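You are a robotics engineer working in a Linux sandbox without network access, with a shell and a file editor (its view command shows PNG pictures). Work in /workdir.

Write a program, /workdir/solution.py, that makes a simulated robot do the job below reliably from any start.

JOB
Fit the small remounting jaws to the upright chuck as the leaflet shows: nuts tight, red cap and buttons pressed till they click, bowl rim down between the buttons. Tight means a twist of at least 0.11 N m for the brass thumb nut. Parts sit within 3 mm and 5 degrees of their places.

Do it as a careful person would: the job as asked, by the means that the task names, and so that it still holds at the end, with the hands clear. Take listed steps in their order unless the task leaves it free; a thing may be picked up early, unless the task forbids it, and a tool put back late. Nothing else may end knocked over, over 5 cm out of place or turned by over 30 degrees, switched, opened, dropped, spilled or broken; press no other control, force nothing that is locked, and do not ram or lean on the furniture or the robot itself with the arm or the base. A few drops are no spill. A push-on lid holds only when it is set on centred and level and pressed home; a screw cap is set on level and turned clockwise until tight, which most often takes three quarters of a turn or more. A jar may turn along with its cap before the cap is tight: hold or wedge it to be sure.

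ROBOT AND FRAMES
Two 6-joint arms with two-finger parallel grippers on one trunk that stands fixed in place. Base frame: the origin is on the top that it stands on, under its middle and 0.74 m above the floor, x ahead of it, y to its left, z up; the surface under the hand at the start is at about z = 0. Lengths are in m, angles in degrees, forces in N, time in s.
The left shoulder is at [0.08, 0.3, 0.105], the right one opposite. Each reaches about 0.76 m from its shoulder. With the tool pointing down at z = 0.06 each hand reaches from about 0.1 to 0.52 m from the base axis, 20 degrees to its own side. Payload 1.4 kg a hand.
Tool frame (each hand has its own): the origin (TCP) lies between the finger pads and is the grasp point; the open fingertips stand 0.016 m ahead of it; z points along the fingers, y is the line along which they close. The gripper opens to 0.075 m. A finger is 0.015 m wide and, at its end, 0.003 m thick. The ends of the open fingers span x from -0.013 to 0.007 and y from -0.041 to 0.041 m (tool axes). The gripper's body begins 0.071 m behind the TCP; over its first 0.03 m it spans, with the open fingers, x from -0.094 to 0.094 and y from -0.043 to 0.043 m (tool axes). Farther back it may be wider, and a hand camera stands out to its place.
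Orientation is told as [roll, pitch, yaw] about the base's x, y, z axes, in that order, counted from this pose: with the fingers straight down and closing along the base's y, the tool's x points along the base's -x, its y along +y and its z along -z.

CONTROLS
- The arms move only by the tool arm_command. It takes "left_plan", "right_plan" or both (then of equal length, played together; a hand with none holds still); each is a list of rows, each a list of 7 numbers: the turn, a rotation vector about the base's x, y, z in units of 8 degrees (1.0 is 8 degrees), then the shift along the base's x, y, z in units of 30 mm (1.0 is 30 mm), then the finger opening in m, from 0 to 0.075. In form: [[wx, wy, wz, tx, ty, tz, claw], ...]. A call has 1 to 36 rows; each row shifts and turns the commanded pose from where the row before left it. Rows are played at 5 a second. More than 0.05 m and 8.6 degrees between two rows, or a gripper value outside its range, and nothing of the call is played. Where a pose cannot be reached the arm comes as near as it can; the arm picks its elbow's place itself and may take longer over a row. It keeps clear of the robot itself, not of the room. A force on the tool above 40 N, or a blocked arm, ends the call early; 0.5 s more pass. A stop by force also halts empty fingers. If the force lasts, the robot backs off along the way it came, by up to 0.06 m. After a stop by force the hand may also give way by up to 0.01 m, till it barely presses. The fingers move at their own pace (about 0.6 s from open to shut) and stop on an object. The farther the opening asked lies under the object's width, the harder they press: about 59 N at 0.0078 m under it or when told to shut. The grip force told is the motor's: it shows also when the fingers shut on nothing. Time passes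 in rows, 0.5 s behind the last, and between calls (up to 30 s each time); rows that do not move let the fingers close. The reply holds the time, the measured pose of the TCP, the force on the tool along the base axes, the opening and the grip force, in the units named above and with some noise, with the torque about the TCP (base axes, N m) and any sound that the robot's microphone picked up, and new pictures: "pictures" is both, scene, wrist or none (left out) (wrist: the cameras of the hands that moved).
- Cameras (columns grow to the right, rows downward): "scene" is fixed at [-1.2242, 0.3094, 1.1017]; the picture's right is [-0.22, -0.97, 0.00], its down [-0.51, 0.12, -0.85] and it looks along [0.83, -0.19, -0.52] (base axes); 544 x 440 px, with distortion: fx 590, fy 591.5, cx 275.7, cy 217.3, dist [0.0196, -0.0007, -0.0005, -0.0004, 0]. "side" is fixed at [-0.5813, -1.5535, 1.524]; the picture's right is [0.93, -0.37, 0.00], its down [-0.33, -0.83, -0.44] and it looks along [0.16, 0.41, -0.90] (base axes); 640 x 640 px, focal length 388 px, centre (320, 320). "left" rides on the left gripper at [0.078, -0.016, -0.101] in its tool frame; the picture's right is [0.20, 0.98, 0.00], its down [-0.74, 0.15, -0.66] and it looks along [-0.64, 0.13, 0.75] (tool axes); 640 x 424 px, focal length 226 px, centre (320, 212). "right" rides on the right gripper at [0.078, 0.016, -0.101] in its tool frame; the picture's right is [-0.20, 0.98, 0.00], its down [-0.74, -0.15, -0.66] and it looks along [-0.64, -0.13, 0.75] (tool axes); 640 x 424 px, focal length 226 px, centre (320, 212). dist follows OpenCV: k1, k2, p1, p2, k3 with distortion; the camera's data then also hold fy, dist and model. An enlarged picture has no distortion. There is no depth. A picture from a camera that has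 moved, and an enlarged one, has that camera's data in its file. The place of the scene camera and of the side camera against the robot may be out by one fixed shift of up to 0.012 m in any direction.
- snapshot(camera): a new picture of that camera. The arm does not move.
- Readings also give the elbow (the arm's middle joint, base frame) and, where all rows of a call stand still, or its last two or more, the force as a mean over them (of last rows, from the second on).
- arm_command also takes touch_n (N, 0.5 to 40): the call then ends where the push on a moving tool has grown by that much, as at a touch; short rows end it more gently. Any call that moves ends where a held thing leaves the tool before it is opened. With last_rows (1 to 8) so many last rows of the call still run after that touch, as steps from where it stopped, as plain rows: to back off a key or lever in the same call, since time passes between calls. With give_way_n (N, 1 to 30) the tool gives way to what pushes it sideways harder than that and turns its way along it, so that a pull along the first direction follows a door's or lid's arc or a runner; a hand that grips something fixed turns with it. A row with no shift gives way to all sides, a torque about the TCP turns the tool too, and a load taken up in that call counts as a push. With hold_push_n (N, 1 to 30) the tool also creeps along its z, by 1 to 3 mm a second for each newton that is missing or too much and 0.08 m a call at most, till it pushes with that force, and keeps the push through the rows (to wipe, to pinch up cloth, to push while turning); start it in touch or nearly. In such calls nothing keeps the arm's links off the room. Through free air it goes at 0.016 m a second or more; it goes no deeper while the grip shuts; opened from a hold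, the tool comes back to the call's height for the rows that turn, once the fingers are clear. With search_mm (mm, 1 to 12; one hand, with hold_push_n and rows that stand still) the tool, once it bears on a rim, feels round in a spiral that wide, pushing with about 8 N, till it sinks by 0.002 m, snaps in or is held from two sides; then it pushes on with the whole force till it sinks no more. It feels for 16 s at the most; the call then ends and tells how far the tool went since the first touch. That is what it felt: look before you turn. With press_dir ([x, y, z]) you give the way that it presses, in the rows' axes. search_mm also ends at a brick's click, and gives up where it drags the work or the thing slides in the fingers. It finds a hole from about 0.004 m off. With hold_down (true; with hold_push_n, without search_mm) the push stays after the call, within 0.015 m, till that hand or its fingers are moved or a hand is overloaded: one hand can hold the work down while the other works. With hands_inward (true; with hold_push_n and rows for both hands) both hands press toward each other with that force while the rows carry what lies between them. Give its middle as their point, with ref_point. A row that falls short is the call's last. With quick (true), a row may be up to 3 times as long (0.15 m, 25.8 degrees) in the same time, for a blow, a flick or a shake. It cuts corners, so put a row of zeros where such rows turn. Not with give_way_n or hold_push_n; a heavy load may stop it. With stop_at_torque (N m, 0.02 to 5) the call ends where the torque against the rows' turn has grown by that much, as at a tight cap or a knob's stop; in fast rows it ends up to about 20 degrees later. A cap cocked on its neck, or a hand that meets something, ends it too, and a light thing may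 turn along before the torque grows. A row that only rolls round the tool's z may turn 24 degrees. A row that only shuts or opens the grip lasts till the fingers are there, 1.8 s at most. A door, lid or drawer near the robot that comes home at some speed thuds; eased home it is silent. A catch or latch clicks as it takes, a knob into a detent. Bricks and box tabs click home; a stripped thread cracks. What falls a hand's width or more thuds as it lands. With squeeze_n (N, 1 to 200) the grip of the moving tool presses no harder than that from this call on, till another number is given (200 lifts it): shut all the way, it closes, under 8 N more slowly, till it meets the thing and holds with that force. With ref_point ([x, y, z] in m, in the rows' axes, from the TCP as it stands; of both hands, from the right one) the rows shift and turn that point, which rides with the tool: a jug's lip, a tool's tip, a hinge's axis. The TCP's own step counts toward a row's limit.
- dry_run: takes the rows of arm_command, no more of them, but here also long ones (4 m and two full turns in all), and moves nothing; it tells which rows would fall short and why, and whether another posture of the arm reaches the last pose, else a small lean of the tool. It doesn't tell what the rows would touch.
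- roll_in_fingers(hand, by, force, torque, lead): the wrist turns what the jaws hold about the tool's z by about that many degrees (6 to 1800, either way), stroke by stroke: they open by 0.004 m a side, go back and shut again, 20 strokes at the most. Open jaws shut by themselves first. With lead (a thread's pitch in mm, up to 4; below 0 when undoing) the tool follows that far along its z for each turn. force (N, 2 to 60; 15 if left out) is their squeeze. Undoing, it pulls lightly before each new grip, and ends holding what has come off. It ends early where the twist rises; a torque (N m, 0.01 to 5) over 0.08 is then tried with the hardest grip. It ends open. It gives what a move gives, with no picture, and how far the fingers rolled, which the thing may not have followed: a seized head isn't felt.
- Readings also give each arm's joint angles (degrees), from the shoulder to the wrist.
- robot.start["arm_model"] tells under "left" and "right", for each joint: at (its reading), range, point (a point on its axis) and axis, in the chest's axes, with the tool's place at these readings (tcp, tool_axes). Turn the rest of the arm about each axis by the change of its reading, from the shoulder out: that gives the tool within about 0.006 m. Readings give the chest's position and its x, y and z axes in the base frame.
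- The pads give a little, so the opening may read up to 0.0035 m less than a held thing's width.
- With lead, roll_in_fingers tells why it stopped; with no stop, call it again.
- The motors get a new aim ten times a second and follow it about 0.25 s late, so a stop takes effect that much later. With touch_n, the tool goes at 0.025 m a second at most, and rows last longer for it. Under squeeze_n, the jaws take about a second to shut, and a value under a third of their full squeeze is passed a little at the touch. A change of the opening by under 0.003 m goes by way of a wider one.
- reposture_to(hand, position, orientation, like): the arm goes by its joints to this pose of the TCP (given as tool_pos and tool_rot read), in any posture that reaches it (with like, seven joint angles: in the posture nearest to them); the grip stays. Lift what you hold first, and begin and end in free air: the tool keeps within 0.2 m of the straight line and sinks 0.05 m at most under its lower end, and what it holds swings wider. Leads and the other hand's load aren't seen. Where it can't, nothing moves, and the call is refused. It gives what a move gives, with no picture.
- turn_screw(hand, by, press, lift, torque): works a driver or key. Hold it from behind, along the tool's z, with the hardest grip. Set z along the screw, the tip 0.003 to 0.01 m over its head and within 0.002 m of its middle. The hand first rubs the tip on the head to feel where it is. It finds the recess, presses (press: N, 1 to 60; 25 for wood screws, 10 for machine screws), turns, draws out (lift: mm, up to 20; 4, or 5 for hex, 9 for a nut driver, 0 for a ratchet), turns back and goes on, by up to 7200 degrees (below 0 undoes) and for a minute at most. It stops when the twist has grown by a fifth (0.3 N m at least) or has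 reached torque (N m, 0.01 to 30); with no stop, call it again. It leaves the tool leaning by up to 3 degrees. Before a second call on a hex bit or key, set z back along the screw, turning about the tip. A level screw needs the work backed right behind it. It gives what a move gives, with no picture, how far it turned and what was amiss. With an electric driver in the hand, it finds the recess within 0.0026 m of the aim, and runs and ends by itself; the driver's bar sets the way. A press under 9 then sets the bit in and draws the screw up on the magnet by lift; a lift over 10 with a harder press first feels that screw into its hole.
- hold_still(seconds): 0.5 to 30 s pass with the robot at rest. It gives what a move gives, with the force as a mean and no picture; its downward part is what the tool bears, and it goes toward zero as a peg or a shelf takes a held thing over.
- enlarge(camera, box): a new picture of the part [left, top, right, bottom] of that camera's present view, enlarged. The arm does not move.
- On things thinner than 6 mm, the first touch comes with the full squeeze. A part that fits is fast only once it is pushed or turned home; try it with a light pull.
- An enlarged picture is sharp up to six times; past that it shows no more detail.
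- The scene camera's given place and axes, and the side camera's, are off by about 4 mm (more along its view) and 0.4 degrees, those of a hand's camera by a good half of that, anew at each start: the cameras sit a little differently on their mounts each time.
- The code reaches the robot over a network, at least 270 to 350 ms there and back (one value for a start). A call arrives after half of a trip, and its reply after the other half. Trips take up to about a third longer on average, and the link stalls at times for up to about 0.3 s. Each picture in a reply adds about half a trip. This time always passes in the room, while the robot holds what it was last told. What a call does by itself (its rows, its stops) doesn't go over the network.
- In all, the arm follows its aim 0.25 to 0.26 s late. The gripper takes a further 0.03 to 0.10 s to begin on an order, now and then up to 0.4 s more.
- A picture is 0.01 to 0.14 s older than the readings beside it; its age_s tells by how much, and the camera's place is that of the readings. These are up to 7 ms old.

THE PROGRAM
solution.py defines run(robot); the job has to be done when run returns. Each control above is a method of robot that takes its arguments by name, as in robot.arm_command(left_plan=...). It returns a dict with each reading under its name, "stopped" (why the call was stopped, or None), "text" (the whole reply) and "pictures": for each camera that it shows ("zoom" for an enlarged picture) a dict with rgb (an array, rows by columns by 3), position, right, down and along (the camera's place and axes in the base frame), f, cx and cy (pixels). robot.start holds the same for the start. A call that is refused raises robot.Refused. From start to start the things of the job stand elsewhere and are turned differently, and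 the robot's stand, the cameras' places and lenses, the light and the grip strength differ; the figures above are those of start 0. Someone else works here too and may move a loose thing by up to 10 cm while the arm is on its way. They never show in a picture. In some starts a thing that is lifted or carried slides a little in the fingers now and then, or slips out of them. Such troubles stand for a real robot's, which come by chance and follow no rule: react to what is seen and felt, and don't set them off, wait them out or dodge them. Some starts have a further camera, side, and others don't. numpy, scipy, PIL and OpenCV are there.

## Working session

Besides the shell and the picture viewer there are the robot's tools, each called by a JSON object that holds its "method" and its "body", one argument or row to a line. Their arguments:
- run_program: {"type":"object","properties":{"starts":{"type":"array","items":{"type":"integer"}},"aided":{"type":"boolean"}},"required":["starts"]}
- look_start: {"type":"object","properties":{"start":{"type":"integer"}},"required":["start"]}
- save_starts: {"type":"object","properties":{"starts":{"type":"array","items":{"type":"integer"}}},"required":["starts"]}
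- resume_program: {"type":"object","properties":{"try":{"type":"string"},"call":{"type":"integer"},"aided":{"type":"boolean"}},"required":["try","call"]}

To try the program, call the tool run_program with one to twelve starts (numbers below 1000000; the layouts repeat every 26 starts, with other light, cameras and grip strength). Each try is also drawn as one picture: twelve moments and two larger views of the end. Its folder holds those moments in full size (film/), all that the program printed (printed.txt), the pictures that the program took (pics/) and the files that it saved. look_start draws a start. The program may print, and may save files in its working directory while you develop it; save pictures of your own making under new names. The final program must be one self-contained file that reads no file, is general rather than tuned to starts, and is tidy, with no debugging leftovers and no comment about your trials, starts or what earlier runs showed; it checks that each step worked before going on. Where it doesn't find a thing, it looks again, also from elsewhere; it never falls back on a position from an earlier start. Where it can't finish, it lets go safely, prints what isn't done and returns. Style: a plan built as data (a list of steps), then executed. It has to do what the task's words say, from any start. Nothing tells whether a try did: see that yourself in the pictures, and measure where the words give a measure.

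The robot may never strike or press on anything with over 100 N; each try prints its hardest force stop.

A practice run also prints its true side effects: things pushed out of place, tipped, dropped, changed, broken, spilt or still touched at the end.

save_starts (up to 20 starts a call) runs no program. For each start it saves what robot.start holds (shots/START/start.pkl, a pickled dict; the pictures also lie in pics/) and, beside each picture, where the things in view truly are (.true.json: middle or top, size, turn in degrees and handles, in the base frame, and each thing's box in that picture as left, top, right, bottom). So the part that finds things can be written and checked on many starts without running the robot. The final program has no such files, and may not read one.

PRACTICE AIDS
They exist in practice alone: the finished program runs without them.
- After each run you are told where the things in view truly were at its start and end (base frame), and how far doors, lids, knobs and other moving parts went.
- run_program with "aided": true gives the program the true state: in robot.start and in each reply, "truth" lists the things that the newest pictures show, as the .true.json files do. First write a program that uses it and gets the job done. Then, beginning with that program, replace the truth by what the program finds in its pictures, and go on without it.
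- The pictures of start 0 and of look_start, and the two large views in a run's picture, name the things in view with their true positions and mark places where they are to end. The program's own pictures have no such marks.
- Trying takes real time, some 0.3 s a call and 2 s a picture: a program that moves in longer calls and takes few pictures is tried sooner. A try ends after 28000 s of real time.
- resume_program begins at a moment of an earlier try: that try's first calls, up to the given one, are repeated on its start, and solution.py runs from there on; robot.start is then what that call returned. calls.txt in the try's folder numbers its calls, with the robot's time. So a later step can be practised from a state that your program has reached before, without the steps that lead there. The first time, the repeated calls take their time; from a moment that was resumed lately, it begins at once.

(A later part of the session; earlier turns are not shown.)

```bash
cd /workdir; cat x/dev.py x/e1.py; cat t2.py t5.py devv.py mont.py; ls runs/023_start4 runs/023_start6
```

```text
# ======== development wrapper (never part of the final program)
import re as _re, pickle as _pk, time as _tm, sys as _sys, os as _os, functools as _ft
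from PIL import Image as _Im
np.set_printoptions(precision=2,suppress=True,linewidth=200)
U=np.r_[[DEG]*3,[MM]*3]
class D: t=0;calls=0;robot=None;fit=None;n=0;t0=_tm.time();fitter=None;f=open('log.txt','w');reply=None;verbose=True;pics=0
def L(*a):
    print('%6.1f #%d'%(D.t,D.calls),*a,file=D.f,flush=True)
class Rob:
    def __init__(s,r): s.r=r;s.start=r.start;s.Refused=r.Refused
    def __getattr__(s,n):
        f=getattr(s.r,n)
        def g(**k):
            D.calls+=1;r=f(**k);D.t=r.get('t',D.t);D.pics+=len(r.get('pictures',{}))
            if 't' in r: D.reply=r
            ex=[l for l in r['text'].split('\n') if l.strip() and not _re.match(r'(t|chest \w+|(left|right)_(tool_pos|tool_rot|force|moment|opening|finger_force|joint angles|elbow|mean force)):|.* joints allow|head pan',l)]
            if ex and n not in('enlarge','snapshot') and not (n=='dry_run' and 'would fall' not in r['text']): L('   <<',ex)
            return r
        return g
_SH={id(v):k for k,v in list(globals().items()) if isinstance(v,Shape)}
def dump(name,obj):
    def enc(o,seen):
        if id(o) in seen: return ('ref',id(o))
        if isinstance(o,Shape): return ('shape',_SH[id(o)])
        if isinstance(o,Rob): return ('robot',)
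        if isinstance(o,list): return ('list',[enc(v,seen) for v in o])
        if isinstance(o,tuple): return ('tuple',[enc(v,seen) for v in o])
        if isinstance(o,dict): return ('dict',[(enc(k,seen),enc(v,seen)) for k,v in o.items()])
        if type(o).__name__ in globals() and hasattr(o,'__dict__'):
            seen[id(o)]=o;d=dict(o.__dict__)
            if isinstance(o,Picture): d['rgb']=d['rgb'].astype(np.float16)
            return ('obj',type(o).__name__,id(o),[(k,enc(v,seen)) for k,v in d.items()])
        return ('raw',o)
    _pk.dump(enc(obj,{}),open(name,'wb'))
def load(name,robot=None):
    seen={}
    def dec(e):
        k=e[0]
        if k=='ref': return seen[e[1]]
        if k=='shape': return globals()[e[1]]
        if k=='robot': return robot
        if k=='list': return [dec(v) for v in e[1]]
        if k=='tuple': return tuple(dec(v) for v in e[1])
        if k=='dict': return {dec(a):dec(b) for a,b in e[1]}
        if k=='obj':
            o=seen[e[2]]=object.__new__(globals()[e[1]])
            for a,v in e[3]: o.__dict__[a]=dec(v)
            if e[1]=='Picture': o.rgb=o.rgb.astype(np.float32)
            return o
        return e[1]
    return dec(_pk.load(open(name,'rb')))
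def shot(h,tag):
    w=D.fitter.world
    if not h.pictures: return
    ims=[]
    for p in (h.pictures[0],h.pictures[-1]):
        im=np.clip(p.rgb,0,255).astype(np.uint8).copy()
        th=[t for t in w.everything() if norm(t.centre-h.tool[:3,3])<.25]+h.body()[3:]
        if th:
            e,_=visible_edges(h.camera,th,h.body()[:3])
            for u in p.project(h.camera,e.points):
                if p.inside(u): im[int(round(u[1])):int(round(u[1]))+1+(p.f>300),int(round(u[0])):int(round(u[0]))+1+(p.f>300)]=(255,0,255)
        ims.append(cv2.resize(im,(640,424)) if im.shape[:2]!=(424,640) else im)
    _Im.fromarray(np.hstack(ims)).save('m%04d_%s.jpg'%(D.calls,tag),quality=90)
_fit0=fit
def fit(*a,**k):
    D.fit=f=_fit0(*a,**k);return f
def F(): return 'q%.2f n%d'%(D.fit.quality,D.fit.count),D.fit.change/U
def hook(cls,name):
    def deco(f):
        old=getattr(cls,name)
        setattr(cls,name,lambda *a,**k:f(old,*a,**k))
    return deco
@hook(World,'look')
def _(old,w,h,t,*a,**k):
    r=old(w,h,t,*a,**k)
    if 'fewest' not in k and (t.shape not in SMALL or k.get('least')!=.65): L('  look',h.name[0],t.shape.name,r,*F())
    elif 'fewest' in k and r: L('  found',t.shape.name,(t.centre/MM).round(),*F())
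    return r
@hook(World,'measure')
def _(old,w,h,p,*a,**k):
    r=old(w,h,p,*a,**k);L('  measure',p.shape.name,r,*F())
    if a[0][0]>DEG: shot(h,'put')
    return r
@hook(Hand,'check_hold')
def _(old,h):
    r=old(h);L('  hold',r,*F(),'op',h.opening);return r
@hook(Hand,'press')
def _(old,h,q,f,**k):
    r=old(h,q,f,**k);L('  press',f,'F',r.get(h.name+'_mean force'),'off',gap(D.place.pose,h.tool@h.held.pose)[[0,1,3,4,5]]/U[[0,1,3,4,5]] if h.held else h.tool[:3,3]/MM);return r
@hook(Hand,'follow')
def _(old,h,poses,f,**k):
    r=old(h,poses,f,**k)
    if len(poses)==2 or f: L('  follow',len(poses),f,'off',gap(poses[-1],h.tool)[2:]/U[2:],'M',r[h.name+'_moment'][2],'op',h.opening)
    return r
@hook(Fitter,'tighten')
def _(old,s,n,pl):
    h,st=Planner(s.world).stroke(pl.pose);L('TIGHTEN',h.name,len(st)*7.5,'tilt %.0f'%(np.arctan2(-st[0,2,0],-st[0,2,2])/DEG));old(s,n,pl);shot(h,'tight')
@hook(Fitter,'take_aim')
def _(old,s,h,pl):
    D.place=pl
    try: old(s,h,pl)
    except Trouble: shot(h,'aimfail');dump('aim%04d.pkl'%D.calls,s);raise
    how=HANDLING[h.held.shape];P=h.tool@h.held.pose
    L('  aim tip',(carry(P,how.lead)-carry(pl.pose,how.lead))/MM,'lean %.1f'%(lean(P)/DEG))
@hook(Fitter,'line_up')
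def _(old,s,h,*a):
    r=old(s,h,*a);shot(h,'lined');
    if D.verbose: dump('lined%04d.pkl'%D.calls,s)
    return r
@hook(Fitter,'pick')
def _(old,s,h,t,g):
    T=t.pose@g;L('PICK',h.name,t.shape.name,(t.centre/MM).round(),'tilt %.0f'%(np.arctan2(-T[2,0],-T[2,2])/DEG),'q',(h.angles_at(T)/DEG).round(),'real %.0f'%(_tm.time()-D.t0))
    try: old(s,h,t,g)
    except Trouble: shot(h,'pickfail');dump('pick%04d.pkl'%D.calls,s);raise
    L('  held',gap(inv(g),h.held.pose)/U,'op',h.opening)
@hook(Fitter,'put')
def _(old,s,h,pl):
    L('PUT',h.name,(pl.pose[:3,3]/MM).round());D.place=pl;r=old(s,h,pl);L('  put ->',r);return r
@hook(Fitter,'recover')
def _(old,s):
    L('TROUBLE',_sys.exc_info()[1]);return old(s)
@hook(Fitter,'fit_parts')
def _(old,s,shape,seats):
    L('STEP',shape.name);dump('step_%s_%d.pkl'%(shape.name,D.calls),s);return old(s,shape,seats)
@hook(Fitter,'__init__')
def _(old,s,r):
    old(s,r);D.fitter=s
_run=run
def run(robot):
    try: _run(Rob(robot))
    finally: L('END real %.0f s, pictures %d'%(_tm.time()-D.t0,D.pics))
# short experiment: cap, one quarter, its nut, its two buttons
def run(robot):
    try:
        f=Fitter(Rob(robot));w=f.world;f.survey();c=w.chuck
        st=STUDS[int(c.pose[0,3]*1e5)%4]
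        f.fit_parts(CAP,PLAN[0].seats(w))
        f.fit_parts(QUARTER,[Place(st,c)])
        f.fit_parts(NUT,[Place(st@shift(STUD_RADIUS,0,PLY),c)])
        f.fit_parts(BUTTON,PLAN[3].seats(w))
    except Exception:
        import traceback;L(traceback.format_exc())
    L('END real %.0f s, pictures %d'%(_tm.time()-D.t0,D.pics))
from t1 import *
import io,contextlib,os
def seats(w,shape):
    c=w.chuck;A=np.arange(4)*90*DEG
    if shape is CAP: return [Place(shift(z=-BORE_DEPTH),c)]
    if shape is QUARTER: return [Place(turn(2,a),c) for a in A]
    if shape is NUT: return [Place(turn(2,a)@shift(STUD_RADIUS,0,PLY),c) for a in A]
    if shape is BUTTON: return [Place(turn(2,a+b)@shift(BUTTON_RADIUS,0,PLY),c) for a in A for b in (BUTTON_ANGLE,-BUTTON_ANGLE)]
    return [Place(shift(z=PLY),c)]
for s in map(int,sys.argv[1:]):
    with contextlib.redirect_stdout(io.StringIO()): w=survey(s)
    t0=time.time();print(s,w.chuck.pose[:2,3].round(2),end=' ')
    for shape in (CAP,QUARTER,NUT,BUTTON,BOWL):
        S=seats(w,shape);print(' '+shape.name[:3],end=':')
        while S:
            P=Planner(w)
            try: r=P.route(shape,S)
            except Trouble as t: print('FAIL',len(S),end=' ');break
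            held=Thing(shape,inv(r.grip));T=r.thing.pose@r.grip
            tilt=np.arctan2(-T[2,0],-T[2,2])/DEG
            c1=P.costs(r.hand,T[None],min(HANDLING[shape].width+.016,.075),.012)[0];c2=P.putting(r.hand,shape,r.place,held).min()
            print('%s%d(%d,%d)'%(r.hand.name[0].upper(),round(tilt),c1,c2),end='')
            w.holes+=[(shape,Place(inv(b.pose)@r.thing.pose,b)) for b in w.all_of(BOARD) if HANDLING[shape].clicks and w.on(b,r.thing)]
            w.remove(r.thing)
            if r.place in S: S.remove(r.place);w.fitted.append(Thing(shape,r.place.within))
            else: w.add(Thing(shape,r.place.pose),sizes(1,1));print('*',end='')
            if shape is NUT and r.place.thing: h,st=P.stroke(r.place.pose);print('[%s%d/%d]'%(h.name[0],round(np.arctan2(-st[0,2,0],-st[0,2,2])/DEG),len(st)*7.5),end='')
            print(end=' ')
    print('%.0fs'%(time.time()-t0))
from devv import *
exec(open('x/dev.py').read().split('_fit0=fit')[0].replace("open('log.txt','w')","sys.stdout"))
for fn in ['runs/015_start3/lined0023.pkl','runs/015_start3/lined0052.pkl','runs/015_start3/lined0085.pkl','runs/015_start6/lined0033.pkl']:
    f=load(fn);w=f.world;h=[h for h in w.hands if h.held][0];c=w.chuck
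    body=Shape('b',[s for s in CHUCK.solids if s.colour is None],CHUCK.marks)
    oth=h.body()+[p.within(c.pose) for p in w.fitted]
    th=[Thing(body,c.pose)]+[p.within(c.pose) for p in w.fitted]
    r=fit(h.pictures,h.camera,th,h.body(),c.pose,np.diag(sizes(.3,1)**2),FINE_REACHES)
    P=c.pose@twist(r.change);print(fn,r.quality,r.count,r.change/U)
    for s in CHUCK.solids:
        if s.colour is None: continue
        t=Thing(Shape('s',[s]),P)
        r=fit(h.pictures,h.camera,[t],oth,P@shift(*s.centre),np.diag(sizes(.01,[.2,.2,2])**2),FINE_REACHES)
        print('   stud',r.quality,r.count,r.change[3:]/MM)
ims=[]
for fn in ['runs/015_start3/lined0023.pkl','runs/015_start3/lined0085.pkl','runs/015_start6/lined0033.pkl']:
    f=load(fn);w=f.world;h=[h for h in w.hands if h.held][0];c=w.chuck
    body=Shape('b',[s for s in CHUCK.solids if s.colour is None],CHUCK.marks)
    th=[Thing(body,c.pose)]+[p.within(c.pose) for p in w.fitted]
    r=fit(h.pictures,h.camera,th,h.body(),c.pose,np.diag(sizes(.3,1)**2),FINE_REACHES)
    P=c.pose@twist(r.change)
    for s in CHUCK.solids:
        if s.colour is None: continue
        t=Thing(Shape('s',[s]),P)
        for p in h.pictures[::-1]:
            u=p.project(h.camera,t.centre)
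            if p.inside(u,10): break
        R=int(14*MM*p.f/norm(t.centre-h.camera[:3,3]));k=300/(2*R)
        M=np.array([[k,0,150-k*u[0]],[0,k,150-k*u[1]]]);im=cv2.warpAffine(np.clip(p.rgb*1.3,0,255).astype(np.uint8),M,(300,300),flags=cv2.INTER_CUBIC)
        for v in p.project(h.camera,t.edges(h.camera[:3,3]).points): cv2.circle(im,tuple(int(a) for a in k*(v-u)+150),2,(255,0,255),-1)
        ims.append(im)
_Im.fromarray(np.vstack([np.hstack(ims[i:i+4]) for i in (0,4,8)])).save('v/studs.png')
import glob as _g
for _f in sorted(_g.glob('/workdir/src/[a-h]_*.py')): exec(compile(open(_f).read(),_f,'exec'))
import pickle,glob,json,time,sys
from mont import mont
np.set_printoptions(precision=2,suppress=True,linewidth=200)
U=np.r_[[DEG]*3,[MM]*3]
def draw(pic,camera,things,others=(),col=(255,0,0),im=None):
    im=np.clip(pic.rgb,0,255).astype(np.uint8).copy() if im is None else im
    if not things: return im
    e,_=visible_edges(camera,things,others)
    for u in pic.project(camera,e.points):
        if pic.inside(u): cv2.circle(im,(int(round(u[0])),int(round(u[1]))),1 if pic.f>300 else 0,col,-1)
    return im
def truth(s):
    T={}
    for f in glob.glob(f'/workdir/shots/{s}/pics/*.true.json'):
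        for t in json.load(open(f))['things']: T[(t['name'],tuple(t['centre']))]=t
    return list(T.values())
class Fake:
    def __init__(s,start): s.start=start
import sys,numpy as np,cv2
from PIL import Image
def mont(files,out,cols=2,sc=1.0,label=True,crop=None):
    ims=[]
    for f in files:
        im=np.array(Image.open(f).convert('RGB')) if isinstance(f,str) else f.copy()
        if crop: im=im[crop[1]:crop[3],crop[0]:crop[2]]
        if sc!=1: im=cv2.resize(im,None,fx=sc,fy=sc,interpolation=cv2.INTER_AREA if sc<1 else cv2.INTER_CUBIC)
        im=np.ascontiguousarray(im)
        if label and isinstance(f,str): cv2.putText(im,f.split('/')[-1][:-4],(3,14),0,0.5,(255,255,0),1)
        ims.append(im)
    h=max(i.shape[0] for i in ims);w=max(i.shape[1] for i in ims)
    rows=(len(ims)+cols-1)//cols
    S=np.zeros((rows*h,cols*w,3),np.uint8)
    for k,i in enumerate(ims): S[k//cols*h:k//cols*h+i.shape[0],k%cols*w:k%cols*w+i.shape[1]]=i
    Image.fromarray(S).save(out)
if __name__=='__main__':
    mont(sys.argv[4:],sys.argv[1],int(sys.argv[2]),float(sys.argv[3]))
runs/023_start4:
calls.txt
film
film.png
log.txt
m0015_pickfail.jpg
pick0015.pkl
pics
printed.txt
solution.py
step_cap_12.pkl

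runs/023_start6:
calls.txt
film
film.png
lined0030.pkl
lined0059.pkl
lined0087.pkl
lined0145.pkl
lined0249.pkl
log.txt
m0030_lined.jpg
m0038_put.jpg
m0059_lined.jpg
m0065_put.jpg
m0087_lined.jpg
m0095_put.jpg
m0127_pickfail.jpg
m0145_lined.jpg
m0155_put.jpg
m0162_pickfail.jpg
m0175_pickfail.jpg
m0185_pickfail.jpg
m0195_pickfail.jpg
m0208_pickfail.jpg
m0219_pickfail.jpg
m0227_pickfail.jpg
m0249_lined.jpg
m0255_put.jpg
pick0127.pkl
pick0162.pkl
pick0169.pkl
pick0175.pkl
pick0185.pkl
pick0195.pkl
pick0208.pkl
pick0219.pkl
pick0227.pkl
pics
printed.txt
solution.py
step_button_121.pkl
step_cap_12.pkl
step_nut_65.pkl
step_quarter_38.pkl
```

```bash
cd /workdir; grep -v "stops so far" runs/023_start6/log.txt | cut -c1-200 | sed -n '/STEP nut/,$p' | head -190
```

```text
 133.6 #65 STEP nut
 133.6 #65 PICK right nut [185. 176.  25.] tilt 12 q [ 77.  49. -38. -26.   1.  -4.] real 104
 140.9 #68   look r board True q0.97 n116 [ 0.16  0.04 -0.04 -0.29  0.8   0.14]
 140.9 #68   look r nut True q0.87 n82 [ 0.22  0.22 -0.02 -1.63 -0.71  0.88]
 147.2 #73   look r board True q0.98 n119 [ 0.12 -0.13  0.16 -1.48  0.8   0.75]
 147.2 #73   look r nut True q0.78 n51 [ 0.11  0.04 -0.    0.33 -0.18  0.37]
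 149.5 #74   held [ 0.03 -0.76 -0.3  -2.87  0.06 -1.88] op 0.0207
 149.5 #74 PUT right [398. -58.  85.]
 156.3 #77   hold True q0.66 n43 [ 0.01 -0.    0.04  0.06 -0.1   0.01] op 0.0207
 156.3 #77   look r chuck True q0.73 n263 [-0.02  0.25 -0.1   0.3  -1.14  0.13]
 156.3 #77   aim tip [-2.11  1.38 27.28] lean 0.2
 158.5 #79   hold True q0.71 n46 [ 0.01 -0.01 -0.19  0.17 -0.22 -0.02] op 0.0207
 158.5 #79   look r chuck True q0.72 n247 [-0.02 -0.12 -0.01  0.45 -0.77 -0.38]
 158.5 #79   aim tip [-0.43  0.82  9.54] lean 0.3
 160.4 #81   hold True q0.68 n44 [-0.   -0.   -0.21  0.19 -0.23 -0.03] op 0.0207
 160.4 #81   look r chuck True q0.73 n250 [ 0.02 -0.02  0.01 -0.09  0.13 -0.02]
 160.4 #81   aim tip [-0.38  0.67  9.54] lean 0.3
 162.3 #83   hold True q0.72 n47 [ 0.01 -0.   -0.17  0.21 -0.26 -0.02] op 0.0207
 162.3 #83   look r chuck True q0.72 n246 [-0.09 -0.01  0.1  -0.39  0.42  0.06]
 162.3 #83   aim tip [ 0.56 -0.65  9.58] lean 0.8
 164.2 #85   hold True q0.71 n46 [ 0.01 -0.   -0.14  0.19 -0.23 -0.02] op 0.0207
 164.2 #85   look r chuck True q0.73 n248 [ 0.03  0.03  0.1  -0.59  0.96 -0.21]
 164.2 #85   aim tip [ 0.42 -0.38  9.4 ] lean 0.6
 166.1 #87   hold True q0.72 n47 [ 0.01 -0.   -0.14  0.2  -0.23 -0.02] op 0.0207
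 166.1 #87   look r chuck True q0.72 n247 [ 0.02  0.06 -0.02 -0.07 -0.02 -0.07]
 166.1 #87   aim tip [ 0.34 -0.18  9.46] lean 0.5
 169.9 #89   press 3 F [3.17, 1.91, 5.58] off [-0.61  0.34  0.02 -1.08  5.9 ]
 173.3 #90   follow 6 3 off [ 0.4  -0.26 -0.84 -1.21] M 0.01 op 0.0206
 175.2 #91   press -4 F [-0.15, -0.55, -3.47] off [-0.09 -0.   -0.09 -0.51  6.34]
 179.3 #94   put -> False
 179.3 #95   look r chuck True q0.61 n288 [-0.52 -0.42 -0.41  1.12 -1.67 -1.33]
 179.3 #95   measure nut True q0.78 n73 [ 0.93  0.59 -0.23  0.07  0.14 -0.33]
 179.3 #95 TIGHTEN right 232.5 tilt 5
 188.1 #98   look r chuck True q0.75 n304 [-0.   -0.2  -0.23  0.33 -0.91 -0.02]
 195.4 #101   follow 10 1 off [ 0.4   0.08 -1.85  2.58] M -0.01 op 0.0207
 204.9 #105   follow 10 1 off [ 0.61 -0.74  1.72 -3.  ] M 0.04 op 0.0211
 214.4 #109   follow 10 1 off [ 0.37 -0.62  2.33 -3.23] M 0.04 op 0.0207
 223.7 #113   follow 10 1 off [ 0.57 -0.44  1.41 -4.35] M 0.01 op 0.021
 233.3 #117   follow 10 1 off [ 0.77 -0.47 -0.98 -4.1 ] M 0.03 op 0.0205
 240.0 #120    << ['stopped in row 2 (right hand): the held thing left the tool; the commanded pose is now the measured one']
 240.0 #120 TROUBLE the right hand stopped: stopped in row 2 (right hand): the held thing left the tool; the commanded pose is now the measured one
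 241.2 #121 STEP button
 241.2 #121 PICK right button [217. 150.  21.] tilt 12 q [ 72.  44. -29. -31.   1.   1.] real 173
 248.5 #124   look r board True q0.97 n119 [ 0.09  0.08  0.34 -1.49  1.13  0.2 ]
 248.5 #124   look r button True q1.00 n44 [-0.   -0.02  0.   -0.4   0.13 -0.01]
 252.4 #127   look r board True q0.97 n115 [ 0.1   0.08  0.24 -0.53  0.3   0.34]
 252.4 #127   look r button False q1.00 n18 [-0.01  0.   -0.    0.48  0.15  0.11]
 252.4 #127   look r quarter True q0.98 n96 [ 0.05 -0.14  0.06 -0.31  0.36 -0.18]
 252.4 #127   look r board True q0.97 n115 [ 0.01  0.03  0.02  0.02 -0.    0.03]
 252.4 #127 TROUBLE a button is not where it was
 257.9 #129   look r quarter True q0.98 n179 [ 0.02 -0.03 -0.21  0.16 -0.51 -0.71]
 257.9 #129   look r board True q0.91 n96 [ 0.11  0.23  0.32  1.4  -0.49  0.5 ]
 257.9 #129   found button [218. 149.  21.] q1.00 n44 [ 0.02 -0.02 -0.    1.27  2.2  -0.18]
 257.9 #129 PICK right button [251. 124.  21.] tilt 20 q [ 67.  32.  -8. -47.  -1.  -9.] real 184
 263.7 #132   look r board True q0.95 n121 [-0.07 -0.02  0.13 -0.48 -0.18 -0.44]
 263.7 #132   look r button True q1.00 n44 [-0.06 -0.04 -0.02  1.18 -0.28  0.23]
 267.5 #135   look r board True q0.94 n99 [ 0.03 -0.04  0.58 -0.43  0.09  0.1 ]
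 267.5 #135   look r button True q1.00 n21 [-0.01 -0.02  0.    0.69  0.06  0.1 ]
 269.8 #136   held [ 0.25  0.2  -0.32 -0.02 -0.3   0.87] op 0.0161
 269.8 #136 PUT right [426. -27.  83.]
 275.9 #139   hold True q1.00 n21 [-0.01  0.    0.33  0.13 -0.32 -0.05] op 0.016
 275.9 #139   look r chuck True q0.51 n176 [-0.57  0.48  0.01  0.3  -1.09  0.74]
 275.9 #139   measure quarter True q0.87 n149 [-0.04  0.05  0.02  0.03  0.   -0.03]
 275.9 #139   aim tip [ 3.27 -1.82 24.72] lean 4.7
 277.9 #141   hold True q1.00 n21 [-0.01  0.    0.32  0.15 -0.34 -0.06] op 0.016
 277.9 #141   look r chuck True q0.51 n182 [-0.25  0.09  0.03 -1.09  0.52  1.01]
 277.9 #141   measure quarter True q0.94 n154 [-0.04  0.    0.09 -0.   -0.07  0.02]
 277.9 #141   aim tip [ 2.29 -2.21 14.33] lean 3.9
 279.8 #143   hold True q1.00 n21 [-0.01  0.    0.35  0.16 -0.33 -0.05] op 0.016
 279.8 #143   look r chuck True q0.51 n186 [-0.01  0.16 -0.08 -0.02 -0.06 -0.03]
 279.8 #143   measure quarter True q0.89 n141 [-0.    0.04 -0.02  0.04 -0.06 -0.05]
 279.8 #143   aim tip [-1.68  0.43 13.78] lean 4.9
 281.7 #145   hold True q1.00 n21 [-0.01  0.    0.31  0.14 -0.34 -0.05] op 0.016
 281.7 #145   look r chuck True q0.55 n198 [-0.11  0.09 -0.14  0.15 -0.64  0.14]
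 281.7 #145   measure quarter True q0.90 n145 [-0.03  0.02  0.01  0.05 -0.09 -0.03]
 281.7 #145   aim tip [ 0.4   0.36 13.96] lean 4.3
 285.8 #147   press 3 F [1.61, 0.75, 6.04] off [-3.13  0.43 -1.77 -0.3   7.07]
 287.3 #148   press 8 F [0.71, 0.3, 8.31] off [-3.33  0.05 -2.04 -0.42  5.57]
 289.0 #149   press 13 F [0.18, -0.26, 12.4] off [-3.56  0.11 -2.68 -0.51  3.91]
 290.9 #150   press 19 F [-0.22, -0.23, 16.68] off [-3.85  0.1  -3.31 -1.04  2.06]
 292.7 #151   press 26 F [0.58, 0.15, 23.55] off [-4.52  0.29 -4.67 -2.37 -1.2 ]
 296.4 #153    << ['heard: thud']
 298.1 #154   put -> False
 298.1 #155   look r chuck True q0.50 n187 [ 0.26  0.31 -0.49  0.24 -0.36 -0.01]
 298.1 #155   measure button False q0.05 n2 [ 0.12 -0.03  0.01 -0.01 -0.06 -0.  ]
 298.1 #155 PICK right button [277. 157.  21.] tilt 12 q [ 65.  55. -48. -21.  -3. -23.] real 216
 305.3 #158   look r board True q0.94 n77 [0.22 0.01 0.21 1.3  2.71 1.61]
 305.3 #158   look r button True q1.00 n44 [-0.02 -0.02  0.01  0.59  1.11  0.03]
 312.0 #162 TROUBLE the fingers missed a button
 313.7 #163 PICK right button [277. 157.  21.] tilt 12 q [ 66.  54. -48. -21.   6.  21.] real 228
 320.5 #166   look r board True q0.97 n94 [0.51 0.07 0.45 1.97 2.38 2.5 ]
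 320.5 #166   look r button True q0.98 n43 [-0.08 -0.07  0.01  1.39  1.41  0.27]
 325.3 #169 TROUBLE the right hand stopped: stopped in row 3 (right hand): the force on the tool passed its limit at 40 N (the readings are from after the stop); the commanded pose is now the measured
 325.3 #169 PICK right button [218. 149.  21.] tilt 12 q [ 72.  45. -31. -27.  -7. -43.] real 234
 332.5 #172   look r board True q0.96 n115 [-0.06 -0.02  0.08  0.43 -2.57 -1.31]
 332.5 #172   look r button True q0.89 n39 [ 0.01 -0.02  0.    0.73 -1.67 -0.05]
 336.3 #175   look r board True q0.97 n107 [-0.03 -0.03 -0.23  1.95 -0.73  0.06]
 336.3 #175   look r button False q1.00 n17 [ 0.    0.03 -0.    0.46 -0.01  0.13]
 336.3 #175   look r quarter True q0.91 n90 [ 0.06 -0.04  0.3   0.17  1.71 -0.55]
 336.3 #175   look r board True q0.97 n107 [-0.04 -0.   -0.02  0.02 -0.02  0.03]
 336.3 #175 TROUBLE a button is not where it was
 342.8 #177   look r quarter True q0.98 n178 [ 0.05  0.06 -0.07 -1.37  0.38 -0.76]
 342.8 #177   look r board True q0.91 n89 [ 0.02  0.25  0.1   2.29 -1.09  0.14]
 342.8 #177   found button [219. 148.  22.] q1.00 n44 [ 0.02 -0.01 -0.01  2.29  4.02 -0.16]
 342.8 #177 PICK right button [219. 148.  22.] tilt 12 q [ 72.  44. -30. -26.  10.  45.] real 248
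 349.2 #180   look r board True q0.94 n105 [ 0.02 -0.1   0.09 -1.3  -0.83 -0.37]
 349.2 #180   look r button True q1.00 n44 [ 0.07 -0.01 -0.   -0.32 -0.14 -0.23]
 355.4 #185   look r board True q0.95 n109 [-0.11  0.05  0.16 -1.21  0.   -0.63]
 355.4 #185   look r button False q1.00 n17 [-0.03  0.    0.   -0.21  0.65  0.22]
 355.4 #185   look r board True q0.95 n109 [-0.01 -0.    0.01 -0.01  0.   -0.03]
 355.4 #185 TROUBLE a button is not where it was
 362.0 #187   look r quarter True q0.99 n170 [-0.03 -0.12 -0.39  0.79 -1.95  0.62]
 362.0 #187   look r board True q0.91 n96 [ 0.01  0.16 -0.05  1.86 -0.79  0.13]
 362.0 #187   found button [219. 148.  22.] q1.00 n44 [ 0.02 -0.02 -0.01  1.92  4.07 -0.17]
 362.0 #187 PICK right button [278. 157.  21.] tilt 12 q [ 65.  55. -50. -17.  -8. -52.] real 261
 369.1 #190   look r board True q0.91 n72 [-0.03  0.11  0.24 -1.15  0.12 -0.76]
 369.1 #190   look r button True q0.95 n42 [ 0.01  0.   -0.01  0.75 -1.04  0.01]
 375.4 #195   look r board True q0.93 n69 [-0.03  0.06 -0.22  1.07 -0.84 -0.42]
 375.4 #195   look r button False q1.00 n18 [-0.01 -0.02 -0.01  0.07 -0.33  0.07]
 375.4 #195   look r quarter True q1.00 n27 [ 0.02  0.03 -0.07 -0.16 -0.33 -0.18]
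 375.4 #195   look r bowl False q0.00 n0 [0. 0. 0. 0. 0. 0.]
 375.4 #195   look r chuck False q0.32 n101 [-0.11 -0.33  0.02 -0.61  0.69  0.47]
 375.4 #195   look r board True q0.92 n71 [ 0.    0.01 -0.01  0.   -0.01 -0.02]
 375.4 #195 TROUBLE a button is not where it was
 388.9 #198   look l quarter True q1.00 n182 [ 0.03  0.13  0.03 -0.56  0.61 -0.21]
 388.9 #198   look l chuck True q0.71 n146 [ 0.07  0.03  0.13  0.23 -0.39 -0.37]
 388.9 #198   look l board True q1.00 n76 [ 0.16  0.15 -0.07  1.58 -1.13  1.01]
 388.9 #198   found button [278. 155.  22.] q1.00 n44 [-0.02 -0.03 -0.    1.38 -0.89 -0.12]
 388.9 #198 PICK right button [278. 155.  22.] tilt 12 q [ 66.  55. -50. -16.  10.  51.] real 278
 403.3 #203   look r board True q0.96 n116 [-0.02  0.12 -0.11  0.09 -0.49 -1.01]
 403.3 #203   look r button True q1.00 n44 [ 0.09  0.04  0.   -0.09  0.23 -0.38]
 409.6 #208   look r board True q0.97 n116 [ 0.04 -0.   -0.09  0.21  0.04  0.56]
 409.6 #208   look r button False q1.00 n18 [ 0.01  0.   -0.   -0.21 -0.19 -0.05]
 409.6 #208   look r board True q0.97 n116 [-0.01 -0.01 -0.    0.02  0.    0.05]
 409.6 #208 TROUBLE a button is not where it was
 423.1 #211   look l quarter True q0.99 n181 [-0.01 -0.   -0.05 -1.03  0.03  0.06]
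 423.1 #211   look l chuck True q0.71 n151 [ 0.03 -0.01  0.07  0.12 -0.19 -0.21]
 423.1 #211   look l board True q1.00 n76 [ 0.06  0.07  0.05  0.82 -0.37  0.54]
 423.1 #211   found button [278. 155.  22.] q1.00 n44 [-0.02 -0.03 -0.    1.43 -0.83 -0.12]
 423.1 #211 PICK right button [218. 148.  21.] tilt 12 q [ 71.  45. -32. -21. -11. -73.] real 296
 437.4 #216   look r board True q0.94 n110 [ 0.05  0.03  0.03 -1.02 -0.17 -0.65]
 437.4 #216   look r button True q0.93 n41 [ 0.02 -0.03 -0.    0.91 -0.87 -0.07]
 441.2 #219   look r board True q0.77 n94 [-0.07 -0.   -0.18  5.42 -3.77  0.75]
 441.2 #219   look r button False q0.18 n3 [ 0.02 -0.02 -0.01 -0.94 -0.12 -0.57]
 441.2 #219   look r quarter False q0.00 n0 [0. 0. 0. 0. 0. 0.]
 441.2 #219   look r chuck False q0.51 n83 [-0.08 -0.25  0.13  0.15  0.11 -0.86]
 441.2 #219   look r board True q0.77 n93 [-0.02  0.01  0.    0.02  0.01  0.01]
 441.2 #219 TROUBLE a button is not where it was
 448.3 #221   look r quarter True q0.97 n176 [ 0.11 -0.02 -0.   -1.02  1.28 -0.02]
 448.3 #221   look r board True q0.92 n93 [-0.06  0.09 -0.11  1.45 -0.52 -0.18]
 448.3 #221   found button [218. 147.  22.] q1.00 n44 [ 0.02 -0.01 -0.01  1.36  3.66 -0.16]
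 448.3 #221 PICK right button [218. 147.  22.] tilt 12 q [ 72.  46. -33. -19.  13.  75.] real 315
 455.6 #224   look r board True q0.92 n120 [-0.04  0.02 -0.   -0.03 -0.89 -0.73]
 455.6 #224   look r button True q1.00 n44 [ 0.05 -0.   -0.01 -0.08 -0.38 -0.28]
 459.4 #227   look r board True q0.92 n108 [ 0.   -0.03 -0.06  0.72 -0.18  0.46]
 459.4 #227   look r button False q1.00 n18 [-0.    0.    0.   -0.05 -0.31  0.01]
 459.4 #227   look r board True q0.92 n109 [-0.02 -0.    0.    0.03  0.01  0.04]
 459.4 #227 TROUBLE a button is not where it was
 466.3 #229   look r quarter True q0.98 n170 [-0.02 -0.05 -0.26  0.62 -1.33 -0.03]
 466.3 #229   look r board True q0.91 n96 [ 0.02  0.07  0.19  1.08  0.07 -0.14]
 466.3 #229   found button [219. 147.  22.] q1.00 n44 [ 0.02 -0.01 -0.01  1.75  3.18 -0.16]
 466.3 #229 PICK right button [219. 147.  22.] tilt 20 q [ 72.  35. -13. -45.  -3. -14.] real 329
 471.9 #232   look r board True q1.00 n118 [-0.01 -0.04  0.16 -0.19  0.35 -0.21]
 471.9 #232   look r button True q1.00 n44 [ 0.03 -0.    0.    0.17  0.2  -0.28]
 478.3 #237   look r board True q1.00 n115 [ 0.02 -0.04 -0.08 -0.82  0.67 -0.42]
 478.3 #237   look r button True q0.96 n22 [-0.    0.   -0.    0.02  0.49 -0.02]
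 480.5 #238   held [-0.05  0.36  0.    1.55 -0.1   1.02] op 0.016
 480.5 #238 PUT right [426. -87.  82.]
 487.5 #241   hold True q1.00 n23 [ 0.    0.   -0.09 -0.15  0.22  0.03] op 0.016
 487.5 #241   look r chuck True q0.47 n203 [ 0.06  0.24 -0.54  0.22 -0.96  0.65]
 487.5 #241   measure quarter True q0.77 n108 [ 0.03  0.03 -0.1   0.06 -0.03 -0.02]
 487.5 #241   aim tip [-2.53  0.65 25.38] lean 4.1
 489.6 #243   hold True q1.00 n23 [-0.    0.   -0.09 -0.16  0.23  0.02] op 0.016
 489.6 #243   look r chuck True q0.45 n189 [ 0.06 -0.02 -0.19  0.46 -0.63  0.54]
 489.6 #243   measure quarter True q0.81 n108 [ 0.02 -0.02 -0.08  0.06 -0.02  0.02]
 489.6 #243   aim tip [-0.55  1.94 14.88] lean 4.0
 491.5 #245   hold True q1.00 n23 [-0.    0.   -0.01 -0.12  0.18  0.02] op 0.016
 491.5 #245   look r chuck True q0.48 n197 [-0.23  0.01  0.01 -0.12 -0.52 -0.15]
 491.5 #245   measure quarter True q0.79 n99 [-0.    0.02 -0.03  0.09  0.06 -0.02]
 491.5 #245   aim tip [-2.03 -0.15 13.77] lean 4.2
 493.6 #247   hold True q1.00 n23 [ 0.    0.   -0.07 -0.15  0.22  0.03] op 0.016
 493.6 #247   look r chuck True q0.52 n213 [-0.16  0.09  0.03 -0.36 -0.3  -0.34]
 493.6 #247   measure quarter True q0.82 n107 [-0.    0.03 -0.01  0.04  0.02 -0.06]
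 493.6 #247   aim tip [ 0.65  0.12 13.87] lean 3.7
 495.5 #249   hold True q1.00 n23 [-0.    0.   -0.08 -0.14  0.21  0.02] op 0.016
 495.5 #249   look r chuck True q0.50 n204 [ 0.05 -0.01  0.09 -0.52  0.72  0.23]
 495.5 #249   measure quarter True q0.82 n107 [ 0.02 -0.01 -0.03  0.07  0.01  0.02]
 495.5 #249   aim tip [-0.01 -0.21 14.19] lean 3.8
 499.5 #251   press 3 F [2.16, 0.94, 5.16] off [-1.68  0.29  0.58  0.06 -0.92]
 503.7 #254   put -> True
```

```bash
cd /workdir; grep -v "stops so far" runs/023_start4/log.txt | cut -c1-200 | head -70
```

```text
   0.0 #1   found bowl [458. 219.  31.] q0.83 n86 [-0.79 -2.02  1.61 29.93 -3.97  1.47]
   0.0 #2   found quarter [ 451. -436.    6.] q0.99 n170 [-2.06  3.72  1.75  1.98  6.82  0.46]
   0.0 #2   found quarter [ 476. -126.    6.] q0.82 n150 [-0.02  0.2  -2.27  6.36  7.8  -0.29]
   0.0 #2   found chuck [ 367. -167.   50.] q0.86 n135 [  0.13   0.17  -3.84 -13.78   0.48   1.12]
  14.7 #4   look l bowl True q0.91 n145 [ 0.19 -0.42 -1.14  6.69 -0.53 -0.83]
  14.7 #4   look l chuck False q0.21 n35 [ 0.32 -0.01 -1.02 -6.42 13.31 -4.25]
  14.7 #4   found quarter [ 435. -117.    6.] q1.00 n165 [-0.25  0.04 -1.34 11.15  5.56  1.47]
  20.4 #5   look l bowl True q0.93 n148 [-0.03  0.43  0.03 -0.57 -1.28 -3.34]
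  24.4 #6   look l bowl True q0.92 n143 [-0.28  0.07 -0.17 -0.31 -1.55 -1.22]
  24.4 #6   found board [229.  87.   9.] q0.98 n120 [ -0.04   0.49  -2.94   3.21 -10.68   2.75]
  24.4 #6   found cap [196.   9.  23.] q0.63 n39 [ 0.01 -0.01 -0.04 -0.69  0.14  0.  ]
  24.4 #6   found nut [223. 192.  25.] q0.79 n74 [-0.    0.01 -0.01  0.2  -0.33 -0.01]
  24.4 #6   found button [213.  48.  21.] q1.00 n44 [-0.02  0.   -0.04 -1.57  0.51 -0.04]
  24.4 #6   found button [252.  32.  21.] q1.00 n44 [-0.03 -0.02 -0.05 -1.94 -0.93 -0.  ]
  24.4 #6   found button [246. 126.  21.] q1.00 n44 [ 0.01 -0.    0.01 -1.88 -0.06  0.01]
  24.4 #6   found button [269.  71.  21.] q1.00 n44 [-0.01 -0.01 -0.02 -0.54 -1.23  0.03]
  24.4 #6   found button [230.  87.  21.] q1.00 n44 [-0.01  0.    0.   -0.25  0.24 -0.01]
  24.4 #6   found button [301. 148.  21.] q0.93 n41 [ 0.   -0.    0.03 -0.66  1.27  0.02]
  24.4 #6   found button [263. 165.  21.] q1.00 n44 [ 0.01  0.    0.01 -0.46 -0.27  0.01]
  24.4 #6   found button [285. 110.  21.] q1.00 n44 [ 0.01 -0.02  0.02  0.88  1.56  0.05]
  30.2 #7   look l board True q0.97 n124 [-0.29  0.09 -0.03 -0.84 -1.91  1.59]
  30.2 #7   found nut [191. 104.  25.] q0.78 n73 [-0.01 -0.01 -0.02 -1.81  1.75 -0.04]
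  30.2 #7   found nut [208. 142.  25.] q0.78 n73 [ 0.   -0.01 -0.01 -0.54  1.46 -0.01]
  30.2 #7   found nut [175.  65.  25.] q0.79 n74 [-0.02 -0.01 -0.03 -0.02  2.16  0.01]
  40.6 #9   found quarter [ 227. -364.    6.] q0.97 n177 [ 0.39 -0.03 -3.14 -1.58  5.65 -3.68]
  44.5 #10   look r chuck True q0.76 n198 [ 0.44  0.07 -0.35 -5.73 -5.87  1.31]
  49.6 #11   look r chuck True q0.69 n97 [ 0.11 -0.25  0.27 -0.14 -2.5   1.45]
  54.2 #12   look r chuck True q0.70 n166 [-0.08  0.37 -0.1  -1.89  0.21 -1.34]
  54.2 #12   look r quarter False q0.05 n1 [ 0.   -0.01 -0.06  1.32 -0.41  0.51]
  54.2 #12   look r quarter True q0.99 n181 [ 0.07 -0.02 -0.03  0.8   0.2  -0.53]
  54.2 #12 STEP cap
  54.2 #12 PICK right cap [197.   9.  23.] tilt 5 q [ 68.  21.   9. -31.  -3.  -6.] real 41
  61.7 #15   look r board False q0.29 n29 [ 0.58  0.18 -1.72  1.92 15.26  3.13]
  61.7 #15   look r cap False q0.11 n8 [  0.1    0.02   0.96 -14.57   7.4    0.61]
  61.7 #15   look r quarter True q0.96 n50 [ 0.34  0.06  0.08  0.73  2.49 -0.36]
  61.7 #15   look r quarter False q0.21 n26 [ 0.13 -0.04 -0.88  4.9  -3.08  4.34]
  61.7 #15 TROUBLE a cap is not where it was
  73.3 #17   look l chuck False q0.25 n59 [ 0.22  0.1   1.31  4.25  9.56 -4.16]
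  77.0 #18   look l chuck False q0.34 n38 [-0.05  0.06 -0.88 -3.01 -5.58  0.24]
  82.1 #19   look l quarter False q0.02 n1 [ 0.02  0.04 -0.03 -0.94 -0.22 -0.42]
  82.1 #19   look l chuck False q0.19 n47 [ 0.56  0.15  0.33 -0.11  8.18 -7.18]
  82.1 #19   look l quarter True q1.00 n146 [-0.33  0.27  0.15 -0.39  0.85  0.81]
  92.9 #21   look r chuck True q0.62 n133 [ 0.51 -0.03 -0.08  1.5  -0.39  1.56]
  92.9 #21   look r quarter True q1.00 n182 [-0.11  0.05  0.05  0.74  0.93  0.46]
 103.9 #23   look l chuck False q0.23 n49 [ 0.28  0.06  0.04 -3.85  1.1  -5.3 ]
 103.9 #23   look l quarter False q0.13 n24 [ -0.31   0.13  -0.78 -14.19  -6.     4.69]
 107.4 #24   look l chuck False q0.32 n75 [  0.15   0.05  -0.97  -6.87 -11.93   0.76]
 107.4 #24   look l quarter True q1.00 n24 [-0.13 -0.15  0.22  1.55  0.97  1.44]
 119.2 #26   look r bowl False q0.16 n13 [ 0.01  0.03 -0.98  9.95 -6.02  0.69]
 125.6 #27   look r quarter True q1.00 n182 [-0.06 -0.09  0.09  2.24  0.05  0.79]
 129.8 #28   look r quarter True q1.00 n182 [ 0.1  -0.02  0.1   0.53  1.39 -0.72]
 129.8 #28   look r quarter True q1.00 n158 [-0.    0.08  0.04 -0.57  0.44 -0.01]
 129.8 #28   look r quarter False q0.17 n19 [-0.01  0.01 -0.64 13.44 -4.49  0.97]
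 134.2 #29   look r bowl False q0.14 n16 [ 0.3  -0.08 -0.29  4.74  0.6   8.14]
 134.2 #29   look r quarter True q1.00 n151 [0.33 0.01 0.02 0.21 1.64 0.22]
 144.3 #31   look l bowl True q0.91 n121 [ 0.2   0.07 -0.08  0.09 -1.36 -0.06]
 144.3 #31 TROUBLE a cap is nowhere to be seen
 148.6 #32   look l chuck False q0.31 n73 [ 0.24 -0.19  1.29  3.08 12.04 -3.13]
 152.3 #33   look l chuck False q0.29 n46 [ 0.15  0.17  0.85  3.89 11.17 -5.  ]
 157.8 #34   look l quarter False q0.07 n3 [ 0.03  0.06  0.   -1.84  0.22 -1.02]
 157.8 #34   look l chuck False q0.17 n41 [ -0.14   0.13  -0.43 -10.19  -9.29   2.83]
 157.8 #34   look l quarter True q1.00 n148 [-0.06  0.19  0.02 -0.63  0.13 -0.53]
 168.9 #36   look r chuck False q0.59 n126 [ 0.3   0.06 -0.15  0.05 -0.08  0.52]
 168.9 #36   look r quarter True q1.00 n182 [ 0.12  0.1  -0.05 -0.21  0.64  0.35]
 180.2 #38   look l chuck False q0.29 n66 [ -0.07   0.19   0.17 -10.42  -2.34  -2.56]
 180.2 #38   look l quarter False q0.14 n25 [ -0.21   0.15  -0.76 -13.84  -6.6    3.55]
 183.7 #39   look l chuck False q0.24 n57 [-0.35 -0.14 -0.72 -9.32 -5.66  3.77]
 183.7 #39   look l quarter True q1.00 n23 [-0.03 -0.13  0.24  1.58  1.44  0.9 ]
 195.3 #41   look r bowl False q0.17 n14 [-0.09  0.08 -0.91  7.89 -7.46 -0.86]
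 201.7 #42   look r quarter True q1.00 n182 [-0.02  0.02  0.05  0.58 -0.33  0.28]
```

View /workdir/runs/023_start4/m0015_pickfail.jpg

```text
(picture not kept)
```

```bash
cd /workdir; grep -v "stops so far" runs/023_start0/log.txt | cut -c1-170 | sed -n '/TIGHTEN/,/STEP button/p'; for s in 0 6 7; do grep -E "press|PUT|put ->|heard" runs/023_start$s/log.txt | cut -c1-120 | head -12; done; sed -n '100,104p' runs/023_start0/calls.txt | cut -c1-400; grep -v "stops so far" runs/023_start7/log.txt | cut -c1-170 | sed -n '/TIGHTEN/,/STEP button/p'
```

```text
 176.2 #88 TIGHTEN right 232.5 tilt 5
 185.1 #91   look r chuck True q0.74 n314 [ 0.03  0.35 -0.08 -0.86  0.23 -0.62]
 192.2 #94   follow 10 1 off [ 0.91  0.18  0.4  -1.98] M 0.05 op 0.0206
 201.7 #98   follow 10 1 off [ 0.75  0.2   2.39 -2.66] M 0.03 op 0.0207
 211.3 #102   follow 10 1 off [ 0.92  0.66  1.78 -2.79] M 0.0 op 0.0205
 220.7 #106   follow 10 1 off [ 0.64  0.23  1.97 -3.18] M 0.05 op 0.0209
 230.3 #110   follow 10 1 off [ 0.94  0.08  0.17 -2.99] M 0.04 op 0.0208
 239.9 #114   follow 10 1 off [ 0.75  0.18 -0.13 -3.07] M 0.06 op 0.0208
 247.0 #117 TROUBLE the fingers missed a nut
 248.5 #118 STEP button
  76.3 #21 PUT right [ 355. -148.   64.]
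  94.1 #34    << ['heard: snap']
  94.1 #34   press 3 F [2.19, 1.22, 4.39] off [-0.28  0.24 -0.01 -0.08 -0.37]
  98.3 #37   put -> True
 111.8 #45 PUT right [ 355. -148.   72.]
 130.5 #58   press 3 F [3.26, 1.09, 3.45] off [ 0.31  0.19 -0.19  0.76 -0.44]
 134.6 #61   put -> False
 150.4 #71 PUT right [ 401. -147.   85.]
 166.9 #82   press 3 F [-1.39, -1.39, -0.57] off [ 1.86 -0.29 -0.94  0.62  6.7 ]
 172.0 #84   press -4 F [1.87, 1.52, -2.46] off [-0.17  0.24 -1.63  0.05  7.7 ]
 176.2 #87   put -> False
 494.8 #209 PUT right [ 428. -115.   82.]
  70.2 #21 PUT right [353. -56.  65.]
  86.8 #32   press 3 F [1.32, 1.09, 1.2] off [-0.17 -0.11 -0.19 -0.08  0.47]
  88.5 #33   press 8 F [0.13, -0.12, 5.66] off [-0.25 -0.03 -0.29 -0.44 -0.61]
  90.1 #34    << ['heard: snap']
  90.1 #34   press 13 F [1.36, 0.53, 10.53] off [-0.32 -0.11 -0.04 -0.55 -2.3 ]
  94.5 #37   put -> True
 109.4 #46 PUT right [352. -57.  72.]
 129.5 #61   press 3 F [2.82, 1.8, 3.81] off [-0.08  0.03 -0.95 -0.   -0.7 ]
 133.6 #64   put -> False
 149.5 #74 PUT right [398. -58.  85.]
 169.9 #89   press 3 F [3.17, 1.91, 5.58] off [-0.61  0.34  0.02 -1.08  5.9 ]
 175.2 #91   press -4 F [-0.15, -0.55, -3.47] off [-0.09 -0.   -0.09 -0.51  6.34]
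  77.4 #20 PUT left [337. -61.  64.]
  90.4 #27   press 3 F [0.01, 0.34, 2.66] off [-0.25 -0.04 -0.75 -1.33 -0.12]
  92.1 #28   press 8 F [-0.63, 1.72, 6.22] off [-0.25  0.1  -1.07 -1.05 -1.37]
  93.8 #29    << ['heard: snap']
  93.8 #29   press 13 F [-0.49, 0.77, 10.49] off [-0.11  0.25 -1.44 -0.9  -3.23]
  99.0 #32   put -> True
 113.9 #40 PUT left [339. -60.  72.]
 137.5 #55   press 3 F [1.43, -2.64, 4.06] off [ 0.39  0.31 -0.93 -1.14 -1.25]
 141.8 #58   put -> False
 157.2 #66 PUT left [293. -61.  84.]
 172.1 #75   press 3 F [-0.13, -0.88, 3.53] off [ 0.03 -0.3  -0.71 -0.27  5.36]
 177.4 #77   press -4 F [-0.2, 0.3, -3.6] off [-0.02  0.29 -0.51  0.04  6.28]
100 206.2 s arm_command
101 208.2 s arm_command
102 211.3 s arm_command
103 212.7 s arm_command
104 215.8 s arm_command
 181.9 #81 TIGHTEN right 232.5 tilt 5
 198.0 #86   look r chuck True q0.46 n230 [ 0.3   1.21 -1.13  2.51 -0.66 -0.81]
 205.4 #89   follow 10 1 off [ 0.52  2.52  0.47 -0.06] M 0.03 op 0.0209
 215.2 #93   follow 10 1 off [ 0.92  2.01  1.56 -2.16] M 0.02 op 0.021
 225.1 #97   follow 10 1 off [ 0.8   1.73  1.55 -3.64] M 0.02 op 0.0205
 234.8 #101   follow 10 1 off [ 0.92  2.22  1.67 -2.69] M 0.03 op 0.0207
 244.3 #105   follow 10 1 off [ 0.73  2.22  1.55 -3.49] M 0.06 op 0.0205
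 254.3 #109   follow 10 1 off [ 0.93  1.69  2.64 -3.8 ] M 0.02 op 0.0206
 262.1 #113   follow 2 0 off [ 0.78  2.51 -0.59 -3.74] M -0.01 op 0.0209
 265.4 #114   follow 10 1 off [ 0.73  2.34  1.35 -4.13] M 0.01 op 0.0209
 273.5 #118   follow 2 0 off [ 0.9   3.22 -0.77 -3.01] M -0.02 op 0.0204
 276.7 #119   follow 10 1 off [ 1.04  1.31  2.84 -3.21] M 0.08 op 0.0204
 284.8 #123   follow 2 0 off [ 0.79  3.02 -0.78 -3.19] M 0.0 op 0.021
 287.9 #124   follow 10 1 off [ 1.13  1.52  1.61 -3.16] M 0.01 op 0.021
 295.9 #128   follow 2 0 off [ 1.48  1.8  -0.36 -2.62] M 0.01 op 0.0207
 299.0 #129   follow 10 1 off [ 2.55  0.07  4.73 -2.56] M 0.17 op 0.0208
 307.2 #133   follow 2 0 off [ 1.98 -0.13  0.36 -2.52] M 0.08 op 0.0207
 310.3 #134   follow 10 1 off [ 2.45  2.64  0.06 -2.56] M 0.25 op 0.0209
 318.3 #138   follow 2 0 off [ 1.78 -0.43  0.39 -1.99] M 0.14 op 0.0202
 322.0 #139    << ['stopped in row 11 (right hand): the held thing left the tool; the commanded pose is now the measured one']
 322.0 #139 TROUBLE the right hand stopped: stopped in row 11 (right hand): the held thing left the tool; the commanded pose is now the measured one
 323.5 #140 STEP button
```

```bash
cd /workdir; python3 mont.py v/a.png 1 0.8 runs/023_start6/m0162_pickfail.jpg runs/023_start6/m0219_pickfail.jpg runs/023_start6/m0255_put.jpg; grep -n "stops so far" runs/023_start6/log.txt | head -2 | cut -c1-300
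```

```text
184: 325.3 #169    << ['stops so far: 1, the hardest at 40 N', 'stopped in row 3 (right hand): the force on the tool passed its limit at 40 N (the readings are from after the stop); the commanded pose is now the measured one']
187: 332.5 #171    << ['stops so far: 1, the hardest at 40 N']
```

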